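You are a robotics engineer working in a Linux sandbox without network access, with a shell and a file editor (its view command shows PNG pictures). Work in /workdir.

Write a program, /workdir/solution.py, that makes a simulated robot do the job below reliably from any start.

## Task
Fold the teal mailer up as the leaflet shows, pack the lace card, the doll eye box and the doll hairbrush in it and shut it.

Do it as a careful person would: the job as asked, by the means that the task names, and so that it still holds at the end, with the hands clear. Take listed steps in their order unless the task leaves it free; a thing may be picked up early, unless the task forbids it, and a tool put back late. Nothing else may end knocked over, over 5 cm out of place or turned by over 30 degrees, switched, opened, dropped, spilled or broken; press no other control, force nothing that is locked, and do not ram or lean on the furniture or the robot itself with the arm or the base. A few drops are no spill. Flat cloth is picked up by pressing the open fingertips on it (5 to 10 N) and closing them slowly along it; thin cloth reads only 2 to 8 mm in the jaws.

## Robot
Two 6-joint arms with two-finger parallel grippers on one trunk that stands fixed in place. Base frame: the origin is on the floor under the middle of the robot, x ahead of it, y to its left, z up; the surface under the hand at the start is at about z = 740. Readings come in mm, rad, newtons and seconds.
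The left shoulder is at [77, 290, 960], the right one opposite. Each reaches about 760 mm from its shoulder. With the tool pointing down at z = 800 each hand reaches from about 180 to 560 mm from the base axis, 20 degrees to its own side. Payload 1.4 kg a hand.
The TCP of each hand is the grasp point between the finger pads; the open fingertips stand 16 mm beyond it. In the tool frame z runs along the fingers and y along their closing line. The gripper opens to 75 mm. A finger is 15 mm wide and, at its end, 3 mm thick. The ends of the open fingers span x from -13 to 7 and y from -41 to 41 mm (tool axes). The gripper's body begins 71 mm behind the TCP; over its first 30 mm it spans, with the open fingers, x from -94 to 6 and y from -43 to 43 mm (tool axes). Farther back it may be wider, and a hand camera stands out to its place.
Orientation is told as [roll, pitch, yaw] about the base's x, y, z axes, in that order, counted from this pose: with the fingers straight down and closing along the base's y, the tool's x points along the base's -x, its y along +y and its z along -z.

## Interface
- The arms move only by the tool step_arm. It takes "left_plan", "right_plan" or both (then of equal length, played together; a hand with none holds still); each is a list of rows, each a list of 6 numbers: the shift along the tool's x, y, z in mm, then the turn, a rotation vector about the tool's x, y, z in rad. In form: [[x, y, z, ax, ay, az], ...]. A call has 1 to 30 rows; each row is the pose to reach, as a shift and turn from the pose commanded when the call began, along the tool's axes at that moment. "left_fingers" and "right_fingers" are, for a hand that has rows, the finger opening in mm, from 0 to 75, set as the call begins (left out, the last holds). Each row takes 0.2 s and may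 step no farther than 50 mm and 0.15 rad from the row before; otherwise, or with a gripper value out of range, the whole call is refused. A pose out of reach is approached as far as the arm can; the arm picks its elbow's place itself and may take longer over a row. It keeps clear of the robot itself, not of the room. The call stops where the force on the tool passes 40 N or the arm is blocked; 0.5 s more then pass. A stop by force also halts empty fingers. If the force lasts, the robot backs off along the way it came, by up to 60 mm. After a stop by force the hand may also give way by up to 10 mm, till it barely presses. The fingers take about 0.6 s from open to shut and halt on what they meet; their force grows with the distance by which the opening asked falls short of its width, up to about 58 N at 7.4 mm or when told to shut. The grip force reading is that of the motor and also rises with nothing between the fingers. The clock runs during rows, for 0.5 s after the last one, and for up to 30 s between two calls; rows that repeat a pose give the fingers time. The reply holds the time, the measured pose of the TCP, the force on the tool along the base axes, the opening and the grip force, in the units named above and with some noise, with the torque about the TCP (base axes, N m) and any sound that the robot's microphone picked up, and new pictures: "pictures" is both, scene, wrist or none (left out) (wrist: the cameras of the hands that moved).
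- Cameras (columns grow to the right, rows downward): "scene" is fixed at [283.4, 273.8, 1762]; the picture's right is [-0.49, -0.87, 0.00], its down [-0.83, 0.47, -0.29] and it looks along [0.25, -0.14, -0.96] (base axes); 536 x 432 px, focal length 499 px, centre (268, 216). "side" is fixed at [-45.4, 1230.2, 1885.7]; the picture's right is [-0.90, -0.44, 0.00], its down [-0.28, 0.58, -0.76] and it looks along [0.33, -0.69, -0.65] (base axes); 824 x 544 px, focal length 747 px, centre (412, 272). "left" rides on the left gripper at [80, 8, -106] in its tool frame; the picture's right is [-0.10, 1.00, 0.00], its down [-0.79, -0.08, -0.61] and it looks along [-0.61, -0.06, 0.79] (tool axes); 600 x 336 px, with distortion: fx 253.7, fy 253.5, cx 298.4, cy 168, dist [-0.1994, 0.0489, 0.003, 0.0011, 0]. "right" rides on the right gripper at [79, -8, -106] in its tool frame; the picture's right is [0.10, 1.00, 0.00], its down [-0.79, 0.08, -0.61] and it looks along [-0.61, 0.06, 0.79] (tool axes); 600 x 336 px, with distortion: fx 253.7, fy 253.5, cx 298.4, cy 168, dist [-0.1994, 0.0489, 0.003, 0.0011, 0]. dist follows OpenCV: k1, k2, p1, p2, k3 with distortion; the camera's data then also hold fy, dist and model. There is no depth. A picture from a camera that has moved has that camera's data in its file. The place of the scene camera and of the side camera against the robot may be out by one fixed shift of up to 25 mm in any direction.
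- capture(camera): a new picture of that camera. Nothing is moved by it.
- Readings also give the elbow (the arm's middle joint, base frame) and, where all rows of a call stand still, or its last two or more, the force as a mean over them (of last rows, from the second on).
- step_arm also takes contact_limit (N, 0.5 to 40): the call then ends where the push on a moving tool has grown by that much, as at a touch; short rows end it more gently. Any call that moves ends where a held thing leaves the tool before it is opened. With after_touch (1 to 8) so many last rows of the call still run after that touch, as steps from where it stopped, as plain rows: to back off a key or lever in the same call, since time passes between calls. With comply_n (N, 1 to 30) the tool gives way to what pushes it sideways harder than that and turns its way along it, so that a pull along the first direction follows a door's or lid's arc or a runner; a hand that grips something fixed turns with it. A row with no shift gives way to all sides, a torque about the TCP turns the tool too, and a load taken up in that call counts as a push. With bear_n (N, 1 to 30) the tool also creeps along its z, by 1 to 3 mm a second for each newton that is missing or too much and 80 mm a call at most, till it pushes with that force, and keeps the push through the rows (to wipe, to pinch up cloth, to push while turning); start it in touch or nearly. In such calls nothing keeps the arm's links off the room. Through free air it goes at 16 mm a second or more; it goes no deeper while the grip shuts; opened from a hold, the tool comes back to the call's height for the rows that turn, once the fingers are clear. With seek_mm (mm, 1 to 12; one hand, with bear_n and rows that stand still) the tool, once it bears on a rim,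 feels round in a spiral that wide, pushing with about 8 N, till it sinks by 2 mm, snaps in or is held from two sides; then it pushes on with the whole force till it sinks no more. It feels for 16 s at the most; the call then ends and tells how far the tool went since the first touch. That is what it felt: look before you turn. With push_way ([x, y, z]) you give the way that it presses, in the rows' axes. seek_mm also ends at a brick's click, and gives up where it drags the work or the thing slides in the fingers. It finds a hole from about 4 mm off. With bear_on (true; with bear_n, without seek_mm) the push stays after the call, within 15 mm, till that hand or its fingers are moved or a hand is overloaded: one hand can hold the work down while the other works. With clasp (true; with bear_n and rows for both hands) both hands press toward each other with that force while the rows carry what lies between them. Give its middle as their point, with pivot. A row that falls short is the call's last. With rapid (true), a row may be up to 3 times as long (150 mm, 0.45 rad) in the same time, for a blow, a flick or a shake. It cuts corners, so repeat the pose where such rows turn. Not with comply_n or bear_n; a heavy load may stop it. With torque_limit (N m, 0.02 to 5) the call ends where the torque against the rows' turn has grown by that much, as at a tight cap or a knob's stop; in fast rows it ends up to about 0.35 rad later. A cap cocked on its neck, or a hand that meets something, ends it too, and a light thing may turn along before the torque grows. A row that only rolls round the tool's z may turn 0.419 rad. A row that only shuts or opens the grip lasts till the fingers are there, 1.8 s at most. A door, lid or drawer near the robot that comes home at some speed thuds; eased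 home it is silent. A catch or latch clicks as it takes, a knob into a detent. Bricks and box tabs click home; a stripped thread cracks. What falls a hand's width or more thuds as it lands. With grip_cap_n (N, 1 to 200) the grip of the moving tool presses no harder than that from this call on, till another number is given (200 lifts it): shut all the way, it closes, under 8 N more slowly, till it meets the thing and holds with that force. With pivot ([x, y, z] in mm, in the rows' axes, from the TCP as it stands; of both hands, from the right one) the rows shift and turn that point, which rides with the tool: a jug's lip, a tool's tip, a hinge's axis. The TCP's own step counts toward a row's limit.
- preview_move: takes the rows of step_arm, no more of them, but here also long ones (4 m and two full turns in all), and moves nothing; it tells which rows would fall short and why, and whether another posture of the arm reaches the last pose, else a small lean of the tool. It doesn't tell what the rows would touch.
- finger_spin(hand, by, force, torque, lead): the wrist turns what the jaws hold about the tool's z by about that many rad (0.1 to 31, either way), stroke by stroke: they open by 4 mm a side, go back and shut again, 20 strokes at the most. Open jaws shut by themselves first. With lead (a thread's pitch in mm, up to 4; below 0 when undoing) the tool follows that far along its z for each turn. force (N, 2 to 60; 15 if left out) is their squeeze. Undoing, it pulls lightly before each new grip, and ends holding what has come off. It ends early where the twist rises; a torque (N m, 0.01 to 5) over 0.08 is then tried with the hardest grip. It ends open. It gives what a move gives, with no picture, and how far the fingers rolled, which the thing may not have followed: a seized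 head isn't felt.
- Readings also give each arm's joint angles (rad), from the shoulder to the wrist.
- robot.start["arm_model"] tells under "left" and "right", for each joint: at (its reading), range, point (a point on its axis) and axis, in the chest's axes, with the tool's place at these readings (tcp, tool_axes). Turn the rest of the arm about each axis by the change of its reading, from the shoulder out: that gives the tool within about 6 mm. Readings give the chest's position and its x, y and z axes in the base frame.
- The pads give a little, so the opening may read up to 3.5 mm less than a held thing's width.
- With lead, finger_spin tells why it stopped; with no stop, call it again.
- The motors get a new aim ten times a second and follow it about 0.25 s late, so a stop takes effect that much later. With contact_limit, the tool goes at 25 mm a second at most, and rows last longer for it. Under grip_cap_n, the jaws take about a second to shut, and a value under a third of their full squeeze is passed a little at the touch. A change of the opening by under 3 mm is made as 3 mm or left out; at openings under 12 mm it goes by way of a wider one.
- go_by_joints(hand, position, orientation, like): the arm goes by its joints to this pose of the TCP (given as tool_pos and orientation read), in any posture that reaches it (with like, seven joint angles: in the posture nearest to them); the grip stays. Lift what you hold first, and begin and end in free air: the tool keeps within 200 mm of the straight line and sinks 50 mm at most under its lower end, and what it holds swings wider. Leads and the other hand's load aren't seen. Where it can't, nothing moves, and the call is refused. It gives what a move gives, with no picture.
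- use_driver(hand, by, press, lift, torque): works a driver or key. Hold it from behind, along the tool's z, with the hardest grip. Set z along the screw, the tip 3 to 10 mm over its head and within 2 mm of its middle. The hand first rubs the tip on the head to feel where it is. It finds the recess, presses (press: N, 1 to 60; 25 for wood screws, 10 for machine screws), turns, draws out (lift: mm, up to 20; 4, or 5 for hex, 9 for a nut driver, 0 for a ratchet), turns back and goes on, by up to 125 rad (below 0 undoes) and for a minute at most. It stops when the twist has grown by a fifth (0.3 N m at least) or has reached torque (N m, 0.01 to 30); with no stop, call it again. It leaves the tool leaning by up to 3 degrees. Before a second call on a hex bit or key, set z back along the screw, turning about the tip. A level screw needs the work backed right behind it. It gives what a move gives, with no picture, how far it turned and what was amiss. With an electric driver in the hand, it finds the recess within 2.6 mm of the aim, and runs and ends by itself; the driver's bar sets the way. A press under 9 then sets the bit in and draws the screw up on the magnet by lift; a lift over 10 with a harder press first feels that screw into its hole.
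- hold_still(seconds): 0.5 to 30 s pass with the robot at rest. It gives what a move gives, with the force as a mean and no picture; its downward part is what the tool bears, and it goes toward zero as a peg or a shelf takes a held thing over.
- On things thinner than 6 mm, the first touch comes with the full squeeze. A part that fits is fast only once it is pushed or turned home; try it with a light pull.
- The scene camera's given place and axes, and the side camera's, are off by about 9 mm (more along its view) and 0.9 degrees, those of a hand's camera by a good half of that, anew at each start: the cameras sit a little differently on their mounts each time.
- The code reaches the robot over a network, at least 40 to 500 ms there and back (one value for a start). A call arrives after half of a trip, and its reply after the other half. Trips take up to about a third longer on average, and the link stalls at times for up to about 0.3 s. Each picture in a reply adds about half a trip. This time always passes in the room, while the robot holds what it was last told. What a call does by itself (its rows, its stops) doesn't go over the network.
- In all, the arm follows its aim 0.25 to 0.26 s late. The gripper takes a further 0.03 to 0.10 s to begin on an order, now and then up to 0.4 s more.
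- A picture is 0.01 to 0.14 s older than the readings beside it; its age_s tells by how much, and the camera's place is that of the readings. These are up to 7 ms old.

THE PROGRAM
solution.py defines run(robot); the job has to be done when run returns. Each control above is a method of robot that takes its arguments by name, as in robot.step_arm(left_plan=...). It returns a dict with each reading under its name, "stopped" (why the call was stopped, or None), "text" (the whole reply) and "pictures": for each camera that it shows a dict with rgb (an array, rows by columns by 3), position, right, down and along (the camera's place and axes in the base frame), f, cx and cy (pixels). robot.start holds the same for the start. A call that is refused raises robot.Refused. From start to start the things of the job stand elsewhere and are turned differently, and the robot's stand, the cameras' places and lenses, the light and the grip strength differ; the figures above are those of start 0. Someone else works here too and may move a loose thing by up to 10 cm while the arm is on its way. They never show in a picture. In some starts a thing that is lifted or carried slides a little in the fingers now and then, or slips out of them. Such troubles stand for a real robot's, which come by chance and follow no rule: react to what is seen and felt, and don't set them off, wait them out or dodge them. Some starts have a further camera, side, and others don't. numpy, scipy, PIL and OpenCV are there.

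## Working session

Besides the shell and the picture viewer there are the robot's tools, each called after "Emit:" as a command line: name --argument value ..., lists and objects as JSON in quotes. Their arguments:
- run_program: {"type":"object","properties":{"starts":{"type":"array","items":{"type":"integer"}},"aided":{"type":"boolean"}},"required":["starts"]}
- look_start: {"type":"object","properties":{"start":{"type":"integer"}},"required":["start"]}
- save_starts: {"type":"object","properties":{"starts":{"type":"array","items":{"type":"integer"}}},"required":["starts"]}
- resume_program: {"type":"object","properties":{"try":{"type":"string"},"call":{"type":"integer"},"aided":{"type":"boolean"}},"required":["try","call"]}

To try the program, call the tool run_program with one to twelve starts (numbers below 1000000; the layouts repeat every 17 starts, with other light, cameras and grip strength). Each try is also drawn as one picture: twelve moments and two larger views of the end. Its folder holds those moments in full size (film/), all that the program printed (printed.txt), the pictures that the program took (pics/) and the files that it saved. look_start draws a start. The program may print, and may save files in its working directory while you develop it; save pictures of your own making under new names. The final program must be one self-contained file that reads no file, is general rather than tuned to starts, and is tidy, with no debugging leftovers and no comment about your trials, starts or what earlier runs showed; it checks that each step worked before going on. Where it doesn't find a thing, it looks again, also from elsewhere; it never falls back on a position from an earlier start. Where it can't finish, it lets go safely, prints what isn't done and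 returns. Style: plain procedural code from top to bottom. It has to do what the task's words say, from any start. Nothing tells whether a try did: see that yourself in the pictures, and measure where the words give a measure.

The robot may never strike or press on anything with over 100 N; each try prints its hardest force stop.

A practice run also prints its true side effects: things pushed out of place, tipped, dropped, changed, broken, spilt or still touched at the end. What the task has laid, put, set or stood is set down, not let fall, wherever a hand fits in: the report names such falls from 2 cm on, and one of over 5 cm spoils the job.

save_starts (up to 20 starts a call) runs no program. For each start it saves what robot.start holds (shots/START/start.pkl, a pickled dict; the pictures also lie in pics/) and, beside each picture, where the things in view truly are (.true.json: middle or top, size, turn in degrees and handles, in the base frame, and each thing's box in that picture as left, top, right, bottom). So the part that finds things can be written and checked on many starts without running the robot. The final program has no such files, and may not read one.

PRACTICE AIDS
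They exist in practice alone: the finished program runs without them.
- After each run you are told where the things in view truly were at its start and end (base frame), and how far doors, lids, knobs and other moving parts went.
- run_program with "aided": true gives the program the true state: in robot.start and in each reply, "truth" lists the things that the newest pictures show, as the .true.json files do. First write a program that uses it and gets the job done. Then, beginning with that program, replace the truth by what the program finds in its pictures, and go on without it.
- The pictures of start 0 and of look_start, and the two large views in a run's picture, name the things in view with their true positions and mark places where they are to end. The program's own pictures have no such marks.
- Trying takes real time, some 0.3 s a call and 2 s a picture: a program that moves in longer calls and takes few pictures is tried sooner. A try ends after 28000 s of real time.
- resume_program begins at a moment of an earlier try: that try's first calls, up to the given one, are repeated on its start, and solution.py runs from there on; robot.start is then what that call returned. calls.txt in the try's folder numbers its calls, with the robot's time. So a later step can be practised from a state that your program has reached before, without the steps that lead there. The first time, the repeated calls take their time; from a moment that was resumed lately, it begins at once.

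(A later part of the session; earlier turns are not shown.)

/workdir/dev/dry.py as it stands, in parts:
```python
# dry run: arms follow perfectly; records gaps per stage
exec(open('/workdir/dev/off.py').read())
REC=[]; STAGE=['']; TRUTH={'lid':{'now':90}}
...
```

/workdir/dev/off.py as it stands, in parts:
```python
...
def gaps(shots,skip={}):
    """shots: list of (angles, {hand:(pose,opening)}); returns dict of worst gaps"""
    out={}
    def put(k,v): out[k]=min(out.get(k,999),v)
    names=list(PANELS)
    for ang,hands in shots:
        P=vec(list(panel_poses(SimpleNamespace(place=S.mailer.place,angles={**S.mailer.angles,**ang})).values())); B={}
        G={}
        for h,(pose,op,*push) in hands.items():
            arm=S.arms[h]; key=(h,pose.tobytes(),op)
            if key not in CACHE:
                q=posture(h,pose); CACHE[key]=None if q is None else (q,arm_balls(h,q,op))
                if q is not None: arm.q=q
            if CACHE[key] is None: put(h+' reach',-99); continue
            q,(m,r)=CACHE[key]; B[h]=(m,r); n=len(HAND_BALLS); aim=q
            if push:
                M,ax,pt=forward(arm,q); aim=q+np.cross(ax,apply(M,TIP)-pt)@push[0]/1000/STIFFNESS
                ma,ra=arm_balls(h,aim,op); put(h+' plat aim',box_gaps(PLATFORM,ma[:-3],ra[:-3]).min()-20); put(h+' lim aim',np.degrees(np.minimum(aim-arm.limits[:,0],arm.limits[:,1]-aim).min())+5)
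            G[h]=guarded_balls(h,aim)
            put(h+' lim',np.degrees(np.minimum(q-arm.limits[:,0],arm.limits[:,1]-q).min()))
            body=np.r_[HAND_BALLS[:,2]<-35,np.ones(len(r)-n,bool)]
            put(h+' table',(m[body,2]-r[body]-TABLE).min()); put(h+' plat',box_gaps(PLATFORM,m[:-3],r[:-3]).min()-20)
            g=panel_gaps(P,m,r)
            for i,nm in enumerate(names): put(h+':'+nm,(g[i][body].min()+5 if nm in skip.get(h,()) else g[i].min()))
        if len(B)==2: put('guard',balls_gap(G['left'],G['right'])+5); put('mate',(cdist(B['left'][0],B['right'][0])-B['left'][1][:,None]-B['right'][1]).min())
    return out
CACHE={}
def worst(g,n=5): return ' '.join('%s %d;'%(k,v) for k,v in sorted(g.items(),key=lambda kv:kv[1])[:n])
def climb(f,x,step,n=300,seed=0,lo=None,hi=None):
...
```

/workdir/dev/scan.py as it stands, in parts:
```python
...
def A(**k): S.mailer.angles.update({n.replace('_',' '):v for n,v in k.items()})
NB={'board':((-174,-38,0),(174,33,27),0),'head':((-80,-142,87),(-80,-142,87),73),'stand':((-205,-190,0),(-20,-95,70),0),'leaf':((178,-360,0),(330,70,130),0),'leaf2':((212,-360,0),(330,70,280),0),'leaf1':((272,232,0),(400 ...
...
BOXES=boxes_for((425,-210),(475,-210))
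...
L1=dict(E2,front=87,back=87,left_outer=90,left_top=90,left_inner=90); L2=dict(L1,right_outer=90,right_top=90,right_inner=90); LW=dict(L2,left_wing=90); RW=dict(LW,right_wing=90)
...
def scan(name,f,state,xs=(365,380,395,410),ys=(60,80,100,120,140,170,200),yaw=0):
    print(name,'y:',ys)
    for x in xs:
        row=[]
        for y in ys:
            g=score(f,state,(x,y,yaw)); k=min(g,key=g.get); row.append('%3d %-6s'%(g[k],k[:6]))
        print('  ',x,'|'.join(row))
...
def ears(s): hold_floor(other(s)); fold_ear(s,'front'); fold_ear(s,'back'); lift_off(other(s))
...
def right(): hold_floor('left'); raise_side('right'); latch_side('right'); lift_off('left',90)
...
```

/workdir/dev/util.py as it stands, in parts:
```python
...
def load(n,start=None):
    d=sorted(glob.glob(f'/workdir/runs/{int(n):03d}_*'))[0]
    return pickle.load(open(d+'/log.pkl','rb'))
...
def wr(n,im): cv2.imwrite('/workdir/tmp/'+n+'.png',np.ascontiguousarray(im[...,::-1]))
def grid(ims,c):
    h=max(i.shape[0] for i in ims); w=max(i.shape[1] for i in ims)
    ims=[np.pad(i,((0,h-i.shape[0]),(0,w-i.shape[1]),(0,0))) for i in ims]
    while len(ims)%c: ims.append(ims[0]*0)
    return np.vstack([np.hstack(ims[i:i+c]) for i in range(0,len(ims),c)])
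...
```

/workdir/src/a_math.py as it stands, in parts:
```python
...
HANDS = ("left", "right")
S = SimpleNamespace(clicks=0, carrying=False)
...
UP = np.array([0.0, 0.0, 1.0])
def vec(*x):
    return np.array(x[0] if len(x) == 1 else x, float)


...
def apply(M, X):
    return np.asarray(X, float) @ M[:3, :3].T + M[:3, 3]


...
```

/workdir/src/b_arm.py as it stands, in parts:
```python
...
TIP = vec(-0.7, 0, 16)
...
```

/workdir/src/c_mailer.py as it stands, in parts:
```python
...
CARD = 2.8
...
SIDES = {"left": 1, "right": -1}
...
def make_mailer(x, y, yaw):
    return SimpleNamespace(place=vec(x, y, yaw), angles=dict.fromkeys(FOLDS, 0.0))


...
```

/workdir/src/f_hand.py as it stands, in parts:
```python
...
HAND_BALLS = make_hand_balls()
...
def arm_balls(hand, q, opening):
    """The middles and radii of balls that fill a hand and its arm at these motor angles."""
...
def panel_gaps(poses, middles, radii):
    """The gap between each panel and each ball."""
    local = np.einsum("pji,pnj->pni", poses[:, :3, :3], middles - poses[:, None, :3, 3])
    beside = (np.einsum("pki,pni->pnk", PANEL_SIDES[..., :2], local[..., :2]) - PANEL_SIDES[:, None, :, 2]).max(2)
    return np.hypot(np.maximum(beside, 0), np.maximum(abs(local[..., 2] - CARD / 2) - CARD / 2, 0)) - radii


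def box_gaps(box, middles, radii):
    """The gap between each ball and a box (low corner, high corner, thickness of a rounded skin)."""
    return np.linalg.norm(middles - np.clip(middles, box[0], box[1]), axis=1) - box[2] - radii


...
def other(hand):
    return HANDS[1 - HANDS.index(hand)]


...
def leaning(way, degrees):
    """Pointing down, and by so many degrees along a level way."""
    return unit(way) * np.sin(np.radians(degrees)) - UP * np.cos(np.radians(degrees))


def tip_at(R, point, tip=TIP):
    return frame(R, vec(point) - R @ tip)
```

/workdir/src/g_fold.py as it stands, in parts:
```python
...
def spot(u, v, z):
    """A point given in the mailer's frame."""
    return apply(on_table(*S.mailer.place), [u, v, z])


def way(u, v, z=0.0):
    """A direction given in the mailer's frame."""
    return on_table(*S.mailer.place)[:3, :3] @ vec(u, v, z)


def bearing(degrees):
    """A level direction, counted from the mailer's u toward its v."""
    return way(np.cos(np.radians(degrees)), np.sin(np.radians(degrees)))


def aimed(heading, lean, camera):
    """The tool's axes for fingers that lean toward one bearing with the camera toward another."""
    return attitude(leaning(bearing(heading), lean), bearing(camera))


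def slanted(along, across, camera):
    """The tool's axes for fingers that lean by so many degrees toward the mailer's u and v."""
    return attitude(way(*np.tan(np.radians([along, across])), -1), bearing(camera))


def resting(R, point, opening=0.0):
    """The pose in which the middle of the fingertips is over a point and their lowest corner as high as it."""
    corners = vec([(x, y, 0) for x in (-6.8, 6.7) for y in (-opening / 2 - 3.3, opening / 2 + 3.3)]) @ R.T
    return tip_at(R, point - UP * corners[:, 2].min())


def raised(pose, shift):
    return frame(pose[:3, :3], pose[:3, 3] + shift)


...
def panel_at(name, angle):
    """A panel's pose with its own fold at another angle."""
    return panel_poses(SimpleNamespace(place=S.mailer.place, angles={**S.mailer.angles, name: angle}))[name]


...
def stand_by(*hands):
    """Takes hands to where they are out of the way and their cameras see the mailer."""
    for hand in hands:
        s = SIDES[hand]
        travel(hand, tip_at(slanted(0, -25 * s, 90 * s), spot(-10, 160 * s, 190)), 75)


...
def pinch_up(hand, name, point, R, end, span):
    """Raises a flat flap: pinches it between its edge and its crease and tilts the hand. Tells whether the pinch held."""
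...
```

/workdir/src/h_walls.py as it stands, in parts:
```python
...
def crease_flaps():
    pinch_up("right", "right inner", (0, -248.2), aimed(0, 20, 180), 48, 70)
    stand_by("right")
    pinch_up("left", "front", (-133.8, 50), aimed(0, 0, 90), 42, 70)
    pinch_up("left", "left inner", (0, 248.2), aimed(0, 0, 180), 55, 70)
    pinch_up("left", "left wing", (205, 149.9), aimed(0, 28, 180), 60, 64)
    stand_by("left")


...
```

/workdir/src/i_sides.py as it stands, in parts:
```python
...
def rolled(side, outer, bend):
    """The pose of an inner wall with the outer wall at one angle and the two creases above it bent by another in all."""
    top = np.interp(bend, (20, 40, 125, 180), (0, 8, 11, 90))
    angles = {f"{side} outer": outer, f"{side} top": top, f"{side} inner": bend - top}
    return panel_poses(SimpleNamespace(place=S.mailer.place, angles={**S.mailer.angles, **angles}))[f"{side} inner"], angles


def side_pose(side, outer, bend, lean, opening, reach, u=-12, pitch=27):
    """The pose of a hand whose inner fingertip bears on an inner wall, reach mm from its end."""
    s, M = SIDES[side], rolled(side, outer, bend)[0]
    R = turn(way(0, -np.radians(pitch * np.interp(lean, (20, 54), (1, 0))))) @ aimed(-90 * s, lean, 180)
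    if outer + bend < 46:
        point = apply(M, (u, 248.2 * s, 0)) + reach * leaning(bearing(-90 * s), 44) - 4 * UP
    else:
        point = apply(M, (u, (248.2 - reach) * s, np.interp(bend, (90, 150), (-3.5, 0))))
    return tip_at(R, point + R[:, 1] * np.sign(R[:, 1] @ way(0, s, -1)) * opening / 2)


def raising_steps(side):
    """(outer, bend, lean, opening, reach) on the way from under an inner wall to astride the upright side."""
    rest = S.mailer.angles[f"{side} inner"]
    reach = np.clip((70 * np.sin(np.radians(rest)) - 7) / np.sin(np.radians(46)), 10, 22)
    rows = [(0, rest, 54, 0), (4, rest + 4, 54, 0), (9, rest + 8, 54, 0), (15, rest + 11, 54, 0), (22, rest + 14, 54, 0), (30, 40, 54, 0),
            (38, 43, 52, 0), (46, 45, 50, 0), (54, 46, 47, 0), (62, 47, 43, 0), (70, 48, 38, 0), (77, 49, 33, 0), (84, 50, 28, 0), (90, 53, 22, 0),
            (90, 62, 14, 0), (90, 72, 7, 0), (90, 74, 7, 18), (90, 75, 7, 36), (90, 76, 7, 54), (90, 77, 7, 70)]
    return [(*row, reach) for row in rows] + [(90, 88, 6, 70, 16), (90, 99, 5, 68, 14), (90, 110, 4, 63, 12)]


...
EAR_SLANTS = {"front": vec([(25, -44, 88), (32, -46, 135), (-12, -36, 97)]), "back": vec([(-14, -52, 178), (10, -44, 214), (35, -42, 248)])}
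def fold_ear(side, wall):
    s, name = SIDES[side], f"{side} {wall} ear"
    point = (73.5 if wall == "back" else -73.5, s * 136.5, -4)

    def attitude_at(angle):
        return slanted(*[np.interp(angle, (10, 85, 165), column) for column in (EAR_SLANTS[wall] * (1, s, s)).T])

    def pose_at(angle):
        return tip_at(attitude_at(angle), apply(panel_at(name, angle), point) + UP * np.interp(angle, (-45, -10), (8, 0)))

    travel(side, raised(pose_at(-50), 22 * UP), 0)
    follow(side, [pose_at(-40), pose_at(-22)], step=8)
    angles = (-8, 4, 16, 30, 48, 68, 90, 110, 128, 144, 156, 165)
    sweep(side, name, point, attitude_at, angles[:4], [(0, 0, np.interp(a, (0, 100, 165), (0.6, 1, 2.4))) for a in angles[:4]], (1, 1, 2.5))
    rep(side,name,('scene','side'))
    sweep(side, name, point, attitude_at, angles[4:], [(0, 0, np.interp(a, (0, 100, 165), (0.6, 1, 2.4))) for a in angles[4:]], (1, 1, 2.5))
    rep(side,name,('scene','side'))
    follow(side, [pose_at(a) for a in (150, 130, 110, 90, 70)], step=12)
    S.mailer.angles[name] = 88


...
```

```bash
cd /workdir && python3 - <<'E'
s=open('dev/off.py').read()
s=s.replace("            g=panel_gaps(P,m,r)\n","            for k,b in OBST.items(): put(h+' '+k,box_gaps(b,m,r).min()-8)\n            g=panel_gaps(P,m,r)\n").replace("CACHE={}","CACHE={}; OBST={}")
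open('dev/off.py','w').write(s)
E
cat > tmp/ears.py <<'E'
exec(open('/workdir/dev/scan.py').read())
OBST.update(BOXES)
side=sys.argv[1]; s=SIDES[side]; hold=other(side)
PL=[(374,100,0),(390,120,0),(385,102,3),(380,118,-3)]
def holder(): return resting(aimed(-40,17,171),spot(-19,27,CARD)) if hold=='left' else resting(aimed(45,20,194),spot(-8,-29,CARD))
for wall in ('front','back'):
    name=f'{side} {wall} ear'; point=(73.5 if wall=='back' else -73.5,s*136.5,-4)
    st=dict(F if side=='right' else E1,front=77,back=77)
    if wall=='back': st[f'{side}_front_ear']=88
    def f(x):
        out={}
        for pl in PL:
            S.mailer=make_mailer(pl[0],pl[1],np.radians(pl[2])); A(**st); shots=[]
            for a in (-50,-22,10,48,90,128,165):
                R=slanted(*[np.interp(a,(10,85,165),c) for c in (x.reshape(3,3)*(1,s,s)).T])
                pose=tip_at(R,apply(panel_at(name,a),point)+UP*(np.interp(a,(-45,-10),(8,0))+22*(a<-45)))
                shots.append(({name:max(a,0)},{side:(pose,0,panel_at(name,a)[:3,2]*3),hold:(holder(),0,-12*UP)}))
            g=gaps(shots,{side:(name,f'{side} outer',f'{side} top',f'{side} inner','floor',wall),hold:('floor',)})
            for k,v in g.items():
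                if not k.startswith(hold): out[k]=min(out.get(k,999),v)
        return out
    x0=EAR_SLANTS[wall].ravel(); print(side,wall,'was',worst(f(x0),6))
    x,b=climb(f,x0,np.tile([8,8,15],3),n=260); print('  now',x.round().astype(int).reshape(3,3).tolist(),worst(f(x),8),flush=True)
E
time (python3 tmp/ears.py left > tmp/o0 & python3 tmp/ears.py right > tmp/o1; wait); cat tmp/o0 tmp/o1
```

```text
left front was left:left wing -14; left lim 2; left plat 3; left lim aim 7; left:lid 12; left:tuck 14;
  now [[-6, -41, 112], [20, -32, 125], [-1, -29, 110]] left:left front ear 11; left:front 15; mate 20; left:left wing 21; left:lid 31; left lim 31; left:tuck 32; left:left inner 33;
left back was left reach -99; left lim 2; left lim aim 4; left:left wing 8; left:left front ear 13; left:left inner 21;
  now [[-29, -52, 182], [25, -45, 210], [37, -41, 255]] left reach -99; left:left front ear 10; left:left wing 13; left:left inner 19; left table 22; left:left top 24; left:left outer 26; left:front 26;
right front was right board -17; right board1 -17; right plat 3; right plat aim 7; right:right front ear 16; right table 16;
  now [[-16, -29, 80], [8, -27, 108], [-10, -39, 116]] right:right front ear 9; right board 20; right board1 20; right:front 22; mate 31; right:lid 32; right:right wing 33; right:right inner 39;
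right back was right leaf -20; right leaf2 9; right:right front ear 13; right lim 15; right:right wing 18; right lim aim 20;
  now [[0, -50, 159], [-15, -55, 201], [31, -52, 235]] right:right wing 9; right:right inner 13; right table 15; right:right back ear 16; right leaf 17; right:right top 19; right:back 19; right:right front ear 20;
real	2m55.555s
user	4m5.873s
sys	0m0.233s
```

```bash
cd /workdir && cat > tmp/ears2.py <<'E'
exec(open('/workdir/dev/scan.py').read())
OBST.update(BOXES)
side=sys.argv[1]; s=SIDES[side]; hold=other(side); wall='back'
PL=[(374,100,0),(390,120,0),(385,102,3),(380,118,-3)]
def holder(): return resting(aimed(-40,17,171),spot(-19,27,CARD)) if hold=='left' else resting(aimed(45,20,194),spot(-8,-29,CARD))
name=f'{side} {wall} ear'; point=(73.5,s*136.5,-4)
st=dict(F if side=='right' else E1,front=77,back=77); st[f'{side}_front_ear']=88
def f(x,AS):
    out={}
    for pl in PL:
        S.mailer=make_mailer(pl[0],pl[1],np.radians(pl[2])); A(**st); shots=[]
        for a in AS:
            R=slanted(*(x*(1,s,s)))
            pose=tip_at(R,apply(panel_at(name,a),point)+UP*(np.interp(a,(-45,-10),(8,0))+22*(a<-41)))
            shots.append(({name:max(a,0)},{side:(pose,0,panel_at(name,a)[:3,2]*3),hold:(holder(),0,-12*UP)}))
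        g=gaps(shots,{side:(name,f'{side} outer',f'{side} top',f'{side} inner','floor',wall),hold:('floor',)})
        for k,v in g.items():
            if not k.startswith(hold): out[k]=min(out.get(k,999),v)
    return out
for AS,X0 in (((-42,-22,10),[(0,-50,178),(5,-55,150),(10,-50,210)]),((60,85,110),[(10,-44,214),(25,-45,210)]),((140,165),[(35,-42,248)])):
  for x0 in X0:
    x,b=climb(lambda x:f(x,AS),x0,[8,8,15],n=70); print(side,AS,x.round(),worst(f(x,AS),6),flush=True)
E
time (python3 tmp/ears2.py left > tmp/o0 & python3 tmp/ears2.py right > tmp/o1; wait); cat tmp/o0 tmp/o1
```

```text
left (-42, -22, 10) [  1. -51. 153.] left:left back ear 17; left:left inner 22; left lim 22; left lim aim 25; left:left wing 32; left table 32;
left (-42, -22, 10) [  1. -51. 154.] left:left back ear 16; left:left inner 23; left lim 23; left lim aim 26; left:left wing 31; left table 32;
left (-42, -22, 10) [ -0. -46. 212.] left:left back ear 16; left:left inner 21; left table 23; left lim 23; left lim aim 26; left:lid 36;
left (60, 85, 110) [ 27. -39. 229.] left:left front ear 15; left:left wing 18; left:left inner 20; left:left back ear 24; left:front 33; left lim 39;
left (60, 85, 110) [ 30. -42. 222.] left:left front ear 15; left:left wing 19; left:left inner 19; left:left back ear 27; left:front 27; left lim 38;
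left (140, 165) [ 28. -39. 267.] left:left front ear 8; left:left wing 9; left:left inner 16; left table 18; left:left outer 21; left:left top 21;
right (-42, -22, 10) [  2. -52. 158.] right:right wing 17; right:right back ear 17; right leaf 19; right:right inner 23; right board 24; right board1 24;
right (-42, -22, 10) [  5. -53. 159.] right:right back ear 17; right:right wing 18; right:right inner 20; right leaf 23; right board 24; right board1 24;
right (-42, -22, 10) [  3. -52. 159.] right:right wing 17; right:right back ear 17; right leaf 20; right:right inner 22; right board 25; right board1 25;
right (60, 85, 110) [ 27. -39. 222.] right:right front ear 15; right:right wing 21; right:right back ear 24; right board 27; right board1 27; right:right inner 28;
right (60, 85, 110) [ 27. -40. 220.] right:right front ear 15; right:right wing 21; right:right back ear 25; right board 27; right board1 27; right:front 28;
right (140, 165) [ 28. -44. 249.] right:right front ear 13; right:right wing 13; right lim 15; right:right inner 17; right lim aim 20; right table 20;
real	0m20.895s
user	0m41.236s
sys	0m0.095s
```

```bash
cd /workdir && python3 - <<'E'
s=open('src/i_sides.py').read()
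import re
s=re.sub(r'EAR_SLANTS = .*','EAR_SLANTS = {"front": vec([(-12, -33, 96), (14, -30, 116), (-5, -33, 113)]), "back": vec([(3, -52, 158), (27, -41, 219), (29, -42, 254)])}',s)
s=s.replace("raised(pose_at(-50), 22 * UP)","raised(pose_at(-44), 22 * UP)").replace("[pose_at(-40), pose_at(-22)]","[pose_at(-38), pose_at(-22)]")
s=s.replace("np.interp(lean, (20, 54), (1, 0))))) @","np.interp(outer, (20, 90), (0.4, 1))))) @")
s=s.replace('''    if outer + bend < 46:
        point = apply(M, (u, 248.2 * s, 0)) + reach * leaning(bearing(-90 * s), 44) - 4 * UP
''','''    if outer + bend < 66:
        point = apply(M, (u, 248.2 * s, 0)) + reach * leaning(bearing(-90 * s), 24) + way(0, 2.5 * s, -2)
''')
a=s.index('    reach = np.clip((70'); b=s.index('            (90, 62, 14, 0)')
s=s[:a]+'''    reach = np.clip((70 * np.sin(np.radians(rest)) - 7) / np.cos(np.radians(24)), 10, 20)
    rows = [(0, rest, 34, 0), (3, rest + 4, 34, 0), (8, rest + 8, 34, 0), (14, rest + 12, 34, 0), (21, rest + 15, 34, 0), (30, 40, 34, 0),
            (38, 43, 34, 0), (46, 45, 34, 0), (54, 46, 34, 0), (62, 47, 34, 0), (70, 48, 33, 0), (77, 49, 30, 0), (84, 50, 26, 0), (90, 53, 22, 0),
'''+s[b:]
open('src/i_sides.py','w').write(s)
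E
cat > tmp/t.py <<'E'
exec(open('/workdir/dev/scan.py').read())
OBST.update(BOXES)
PL=[(374,100,0),(390,120,0),(385,102,3),(380,118,-3)]
def holder(hold): return resting(aimed(-40,17,171),spot(-19,27,CARD)) if hold=='left' else resting(aimed(45,20,194),spot(-8,-29,CARD))
def over(st,mk,skip,hold):
    out={}
    for pl in PL:
        S.mailer=make_mailer(pl[0],pl[1],np.radians(pl[2])); A(**st); g=gaps(mk(),skip)
        for k,v in g.items():
            if not k.startswith(hold): out[k]=min(out.get(k,999),v)
    return worst(out,7)
for side,s in SIDES.items():
  hold=other(side)
  for wall in ('front','back'):
    name=f'{side} {wall} ear'; point=(73.5 if wall=='back' else -73.5,s*136.5,-4)
    st=dict(F if side=='right' else E1,front=77,back=77)
    if wall=='back': st[f'{side}_front_ear']=88
    def mk():
        shots=[]
        for a in (-44,-22,10,30,48,68,90,110,128,145,165):
            R=slanted(*[np.interp(a,(10,85,165),c) for c in (EAR_SLANTS[wall]*(1,s,s)).T])
            pose=tip_at(R,apply(panel_at(name,a),point)+UP*(np.interp(a,(-45,-10),(8,0))+22*(a<-41)))
            shots.append(({name:max(a,0)},{side:(pose,0,panel_at(name,a)[:3,2]*3),hold:(holder(hold),0,-12*UP)}))
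        return shots
    print(name,over(st,mk,{side:(name,f'{side} outer',f'{side} top',f'{side} inner','floor',wall)},hold))
  def mk(): return [(rolled(side,*r[:2])[1],{side:(side_pose(side,*r),r[3]),hold:(holder(hold),0,-12*UP)}) for r in raising_steps(side)]
  print(side,'raise',over(dict(E2 if side=='left' else L1,front=75,back=75),mk,{side:(f'{side} outer',f'{side} top',f'{side} inner')},hold))
S.mailer=make_mailer(0,0,0); A(**C)
print([ (r[0],r[1],apply(side_pose('left',*r),TIP)[1:].round().tolist()) for r in raising_steps('left')[:9]])
for lean,cam in ((28,180),(36,180),(42,180),(48,180)):
    scan('wing %d'%lean,lambda:pinch_up("left","left wing",(205,149.9),aimed(0,lean,cam),60,64),{},(375,390,400),(90,110,130))
E
python3 tmp/t.py
```

```text
left front ear left:left wing -1; left:left front ear 9; left:front 18; left:lid 20; left:tuck 21; mate 27; left lim 27;
left back ear left:left wing 3; left:left front ear 13; left:left inner 17; left:left back ear 17; left table 21; left:left top 23; left:back 24;
left raise left:left front ear 5; left:left back ear 24; mate 28; left:left top 33; left:left inner 33; left plat 33; guard 38;
right front ear right:right front ear 9; right board 16; right board1 16; right:front 18; mate 21; right:right inner 39; guard 45;
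right back ear right lim 10; right:right front ear 13; right lim aim 14; right:right wing 15; right:right back ear 17; right:right inner 18; right table 21;
right raise right board 0; right board1 0; right:right front ear 6; guard 9; mate 13; right head1 19; right head 24;
[(0, 24, [237.0, 749.0]), (3, 28, [233.0, 761.0]), (8, 32, [226.0, 777.0]), (14, 36, [216.0, 794.0]), (21, 39, [203.0, 811.0]), (30, 40, [189.0, 828.0]), (38, 43, [173.0, 840.0]), (46, 45, [157.0, 850.0]), (54, 46, [140.0, 857.0])]
wing 28 y: (90, 110, 130)
   375  23 liml  | 26 liml  | 26 liml  
   390 -99 reachl| 26 liml  | 26 liml  
   400 -99 reachl|-99 reachl| 27 liml  
wing 36 y: (90, 110, 130)
   375  25 liml  | 26 liml  | 27 liml  
   390  25 liml  | 26 liml  | 27 liml  
   400  26 liml  | 26 liml  | 27 liml  
wing 42 y: (90, 110, 130)
   375  26 liml  | 27 liml  | 28 liml  
   390  26 liml  | 28 liml  | 29 liml  
   400  27 liml  | 28 liml  | 29 liml  
wing 48 y: (90, 110, 130)
   375  28 liml  | 29 liml  | 31 liml  
   390  28 liml  | 30 liml  | 32 liml  
   400  29 liml  | 30 liml  | 32 liml  
```

```bash
cd /workdir && python3 - <<'E'
s=open('src/i_sides.py').read()
import re
s=re.sub(r'EAR_SLANTS = .*','''# How the hand slants (see slanted) while it sweeps an ear: with the ear open, half way and far in.
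EAR_SLANTS = {"left front ear": vec([(-6, -41, 112), (20, -32, 125), (-1, -29, 110)]),
              "left back ear": vec([(1, -51, 156), (28, -40, 223), (28, -39, 265)]),
              "right front ear": vec([(-14, 31, -90), (12, 29, -113), (-7, 35, -114)]),
              "right back ear": vec([(3, 52, -159), (27, 40, -220), (28, 44, -249)])}''',s)
s=s.replace("(EAR_SLANTS[wall] * (1, s, s)).T","EAR_SLANTS[name].T").replace("(0.4, 1)","(0.1, 1)")
open('src/i_sides.py','w').write(s)
s=open('src/h_walls.py').read()
s=s.replace("aimed(0, 28, 180), 60, 64","aimed(0, 35, 180), 60, 64")
open('src/h_walls.py','w').write(s)
E
cat > tmp/t.py <<'E'
exec(open('/workdir/dev/scan.py').read())
if sys.argv[1]=='0':
  for n,f,st in (('crease',crease_flaps,{}),('rears',lambda:ears('right'),F),('lears',lambda:ears('left'),E1),('left',left,E2),('right',right,L1)): scan(n,f,st,(370,380,390,400),(90,100,110,120,130))
else:
  for n,f,st in (('rw',rw,LW),('tuck',tuck,RW),('shut',shut,dict(RW,tuck=56))): scan(n,f,st,(390,400,410,420),(0,20,40,60,80))
  scan('shut',shut,dict(RW,tuck=56),(390,400,410,420),(20,40,60,80,100),-8)
E
time (python3 tmp/t.py 0 > tmp/o0 & python3 tmp/t.py 1 > tmp/o1; wait); cat tmp/o0 tmp/o1
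```

```text
crease y: (90, 100, 110, 120, 130)
   370  -1 board |  8 board | 13 liml  | 11 limr  |  8 limr  
   380  -1 board |  8 board | 11 liml  | 11 limr  |  7 limr  
   390  -1 board |  8 board |  9 liml  | 10 limr  |  6 limr  
   400  -1 board |  7 liml  |  7 liml  |  8 liml  |  5 limr  
rears y: (90, 100, 110, 120, 130)
   370  17 board | 19 board | 18 limr  | 17 limr  | 16 limr  
   380  17 board | 19 board | 18 limr  | 18 limr  | 17 limr  
   390  16 leaf  | 19 board | 19 limr  | 18 limr  | 17 limr  
   400   8 leaf  | 14 leaf  | 15 leaf  | 16 leaf  | 17 leaf  
lears y: (90, 100, 110, 120, 130)
   370  30 liml  | 31 liml  | 31 liml  | 30 liml  | 27 liml  
   380  30 liml  | 32 liml  | 30 liml  | 28 liml  | 25 liml  
   390  30 liml  | 30 liml  | 28 liml  | 26 liml  | 23 liml  
   400  30 liml  | 28 liml  | 25 liml  | 23 liml  | 21 liml  
left y: (90, 100, 110, 120, 130)
   370  -5 plat  | -5 plat  | -6 plat  | -7 plat  | -8 plat  
   380   3 plat  |  2 plat  |  2 plat  |  1 plat  |  0 plat  
   390  12 plat  | 11 plat  | 11 plat  | 10 plat  | 10 plat  
   400  21 plat  | 21 plat  | 20 plat  | 19 plat  | 19 plat  
right y: (90, 100, 110, 120, 130)
   370 -10 head1 |-10 board | -6 board |  0 board |  5 board 
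   380 -10 board |-10 board | -6 board |  0 board |  5 board 
   390 -10 board |-10 board | -6 board |  0 board |  5 board 
   400 -10 board |-10 board | -6 board |  0 board |  5 board 
rw y: (0, 20, 40, 60, 80)
   390 -35 head1 |-18 head1 |  0 head1 |  5 board |  5 board 
   400 -29 head1 |-13 head1 |  3 head1 |  5 board |  5 board 
   410 -23 head1 | -8 head1 |  5 board |  5 board |  5 board 
   420 -18 stand1| -1 head1 |  3 leaf  |  5 leaf  |  5 board 
tuck y: (0, 20, 40, 60, 80)
   390   4 limr  |  6 limr  |  7 plat  |  6 plat  |  5 plat  
   400   0 limr  |  2 limr  |  3 limr  |  4 limr  |  2 limr  
   410 -99 reachr|-99 reachr|-99 reachr|-99 reachr|-99 reachr
   420 -99 reachr|-99 reachr|-99 reachr|-99 reachr|-99 reachr
shut y: (0, 20, 40, 60, 80)
   390   8 plat  |  8 plat  |  7 plat  |  6 plat  |  5 plat  
   400   9 limr  | 10 limr  | 11 limr  | 11 limr  |  9 limr  
   410   6 limr  |  6 limr  |  6 limr  |  4 limr  |-99 reachr
   420   1 limr  |  0 limr  |-99 reachr|-99 reachr|-99 reachr
shut y: (20, 40, 60, 80, 100)
   390  19 liml  | 18 liml  | 16 liml  | 15 liml  | 13 liml  
   400  18 liml  | 17 liml  | 15 liml  | 14 liml  | 12 liml  
   410  17 liml  | 16 liml  | 15 liml  | 13 liml  | 12 liml  
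   420  16 liml  | 15 liml  | 14 liml  | 12 liml  | 11 liml  
real	0m45.881s
user	1m6.231s
sys	0m0.087s
```

```bash
cd /workdir && cat > tmp/t.py <<'E'
exec(open('/workdir/dev/scan.py').read())
S.mailer=make_mailer(385,110,0); A(**L1); stand_by(*HANDS); REC.clear(); right()
for st,h,q,a,op,mate in REC:
    m,r=arm_balls(h,q,op); g=box_gaps(BOXES['board'],m,r); i=g.argmin()
    if g[i]<10: print(h,op,g[i].round(),HAND_BALLS[i] if i<len(HAND_BALLS) else i,m[i],m[0])
for n,f,st in (('lw',lw,L2),('rw',rw,LW),('tuck',tuck,RW),('shut',shut,dict(RW,tuck=56))): scan(n,f,st,(380,390,400,410,420),(60,80,100,120),-10)
E
python3 tmp/t.py
```

```text
right 0 10.0 [ 5.5 -2.5 -4.   2.5 -1. ] [ 365.9 -165.3  771. ] [ 378.  -154.5  757.1]
right 0 5.0 [  4.5  -3.5 -15.    3.5  -1. ] [ 366.5 -172.3  774. ] [ 378.  -154.5  751.5]
right 0 1.0 [  4.5  -3.5 -15.    3.5  -1. ] [ 366.5 -172.3  768.4] [ 378.  -154.5  745.9]
right 0 6.0 [  2.5  -5.5 -28.    5.5  -1. ] [ 368.1 -175.5  778.2] [ 378.  -148.9  746. ]
right 0 8.0 [  2.5  -5.5 -28.    5.5  -1. ] [ 368.1 -169.9  778.3] [ 378.  -143.2  746. ]
lw y: (60, 80, 100, 120)
   380  15 plat  | 13 liml  |  8 liml  |  2 liml  
   390  15 liml  | 11 liml  |  5 liml  |-99 reachl
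   400  14 liml  |  8 liml  |  2 liml  |-99 reachl
   410  11 liml  |  5 liml  |-99 reachl|-99 reachl
   420   8 liml  |  0 liml  |-99 reachl|-99 reachl
rw y: (60, 80, 100, 120)
   380 -12 head1 |  5 board |  5 board |  6 board 
   390  -8 head1 |  5 board |  5 board |  6 board 
   400  -3 head1 |  5 board |  5 board |  6 board 
   410   2 head1 |  5 board |  5 board |  6 board 
   420   5 board |  5 board |  5 board |  6 board 
tuck y: (60, 80, 100, 120)
   380  14 plat  | 13 plat  | 12 plat  | 12 plat  
   390  20 limr  | 23 plat  | 22 plat  | 22 plat  
   400  21 limr  | 25 limr  | 25 liml  | 24 liml  
   410  22 limr  | 23 limr  | 24 limr  | 24 limr  
   420  20 limr  | 21 limr  | 21 limr  | 21 limr  
shut y: (60, 80, 100, 120)
   380  14 plat  | 13 plat  | 12 plat  | 11 liml  
   390  15 liml  | 13 liml  | 12 liml  | 10 liml  
   400  14 liml  | 12 liml  | 11 liml  |  9 liml  
   410  13 liml  | 11 liml  | 10 liml  |  8 liml  
   420  12 liml  | 10 liml  |  9 liml  |  7 liml  
```

```bash
cd /workdir
cat > tmp/t.py <<'E'
exec(open('/workdir/dev/off.py').read())
ims=[]
for run,pick in ((34,-1),(55,0),(32,0)):
    L=load(run); V=L['views']; idx=[i for i in range(2,len(V)) if V[i].name=='right' and V[i-1].name=='left']
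    print(run,[V[i].n for i in idx]); i=idx[pick]
    for v in V[i-1:i+1]:
        im=v.picture['rgb'][::-1,::-1][20:,90:510]; ims.append(cv2.resize((255*(im/255)**.8).astype(np.uint8),None,fx=1.9,fy=1.9,interpolation=cv2.INTER_CUBIC))
wr('a',grid(ims,2))
E
python3 tmp/t.py
```

```text
34 [334, 387]
55 [603, 803]
32 [157, 229, 241, 282]
```

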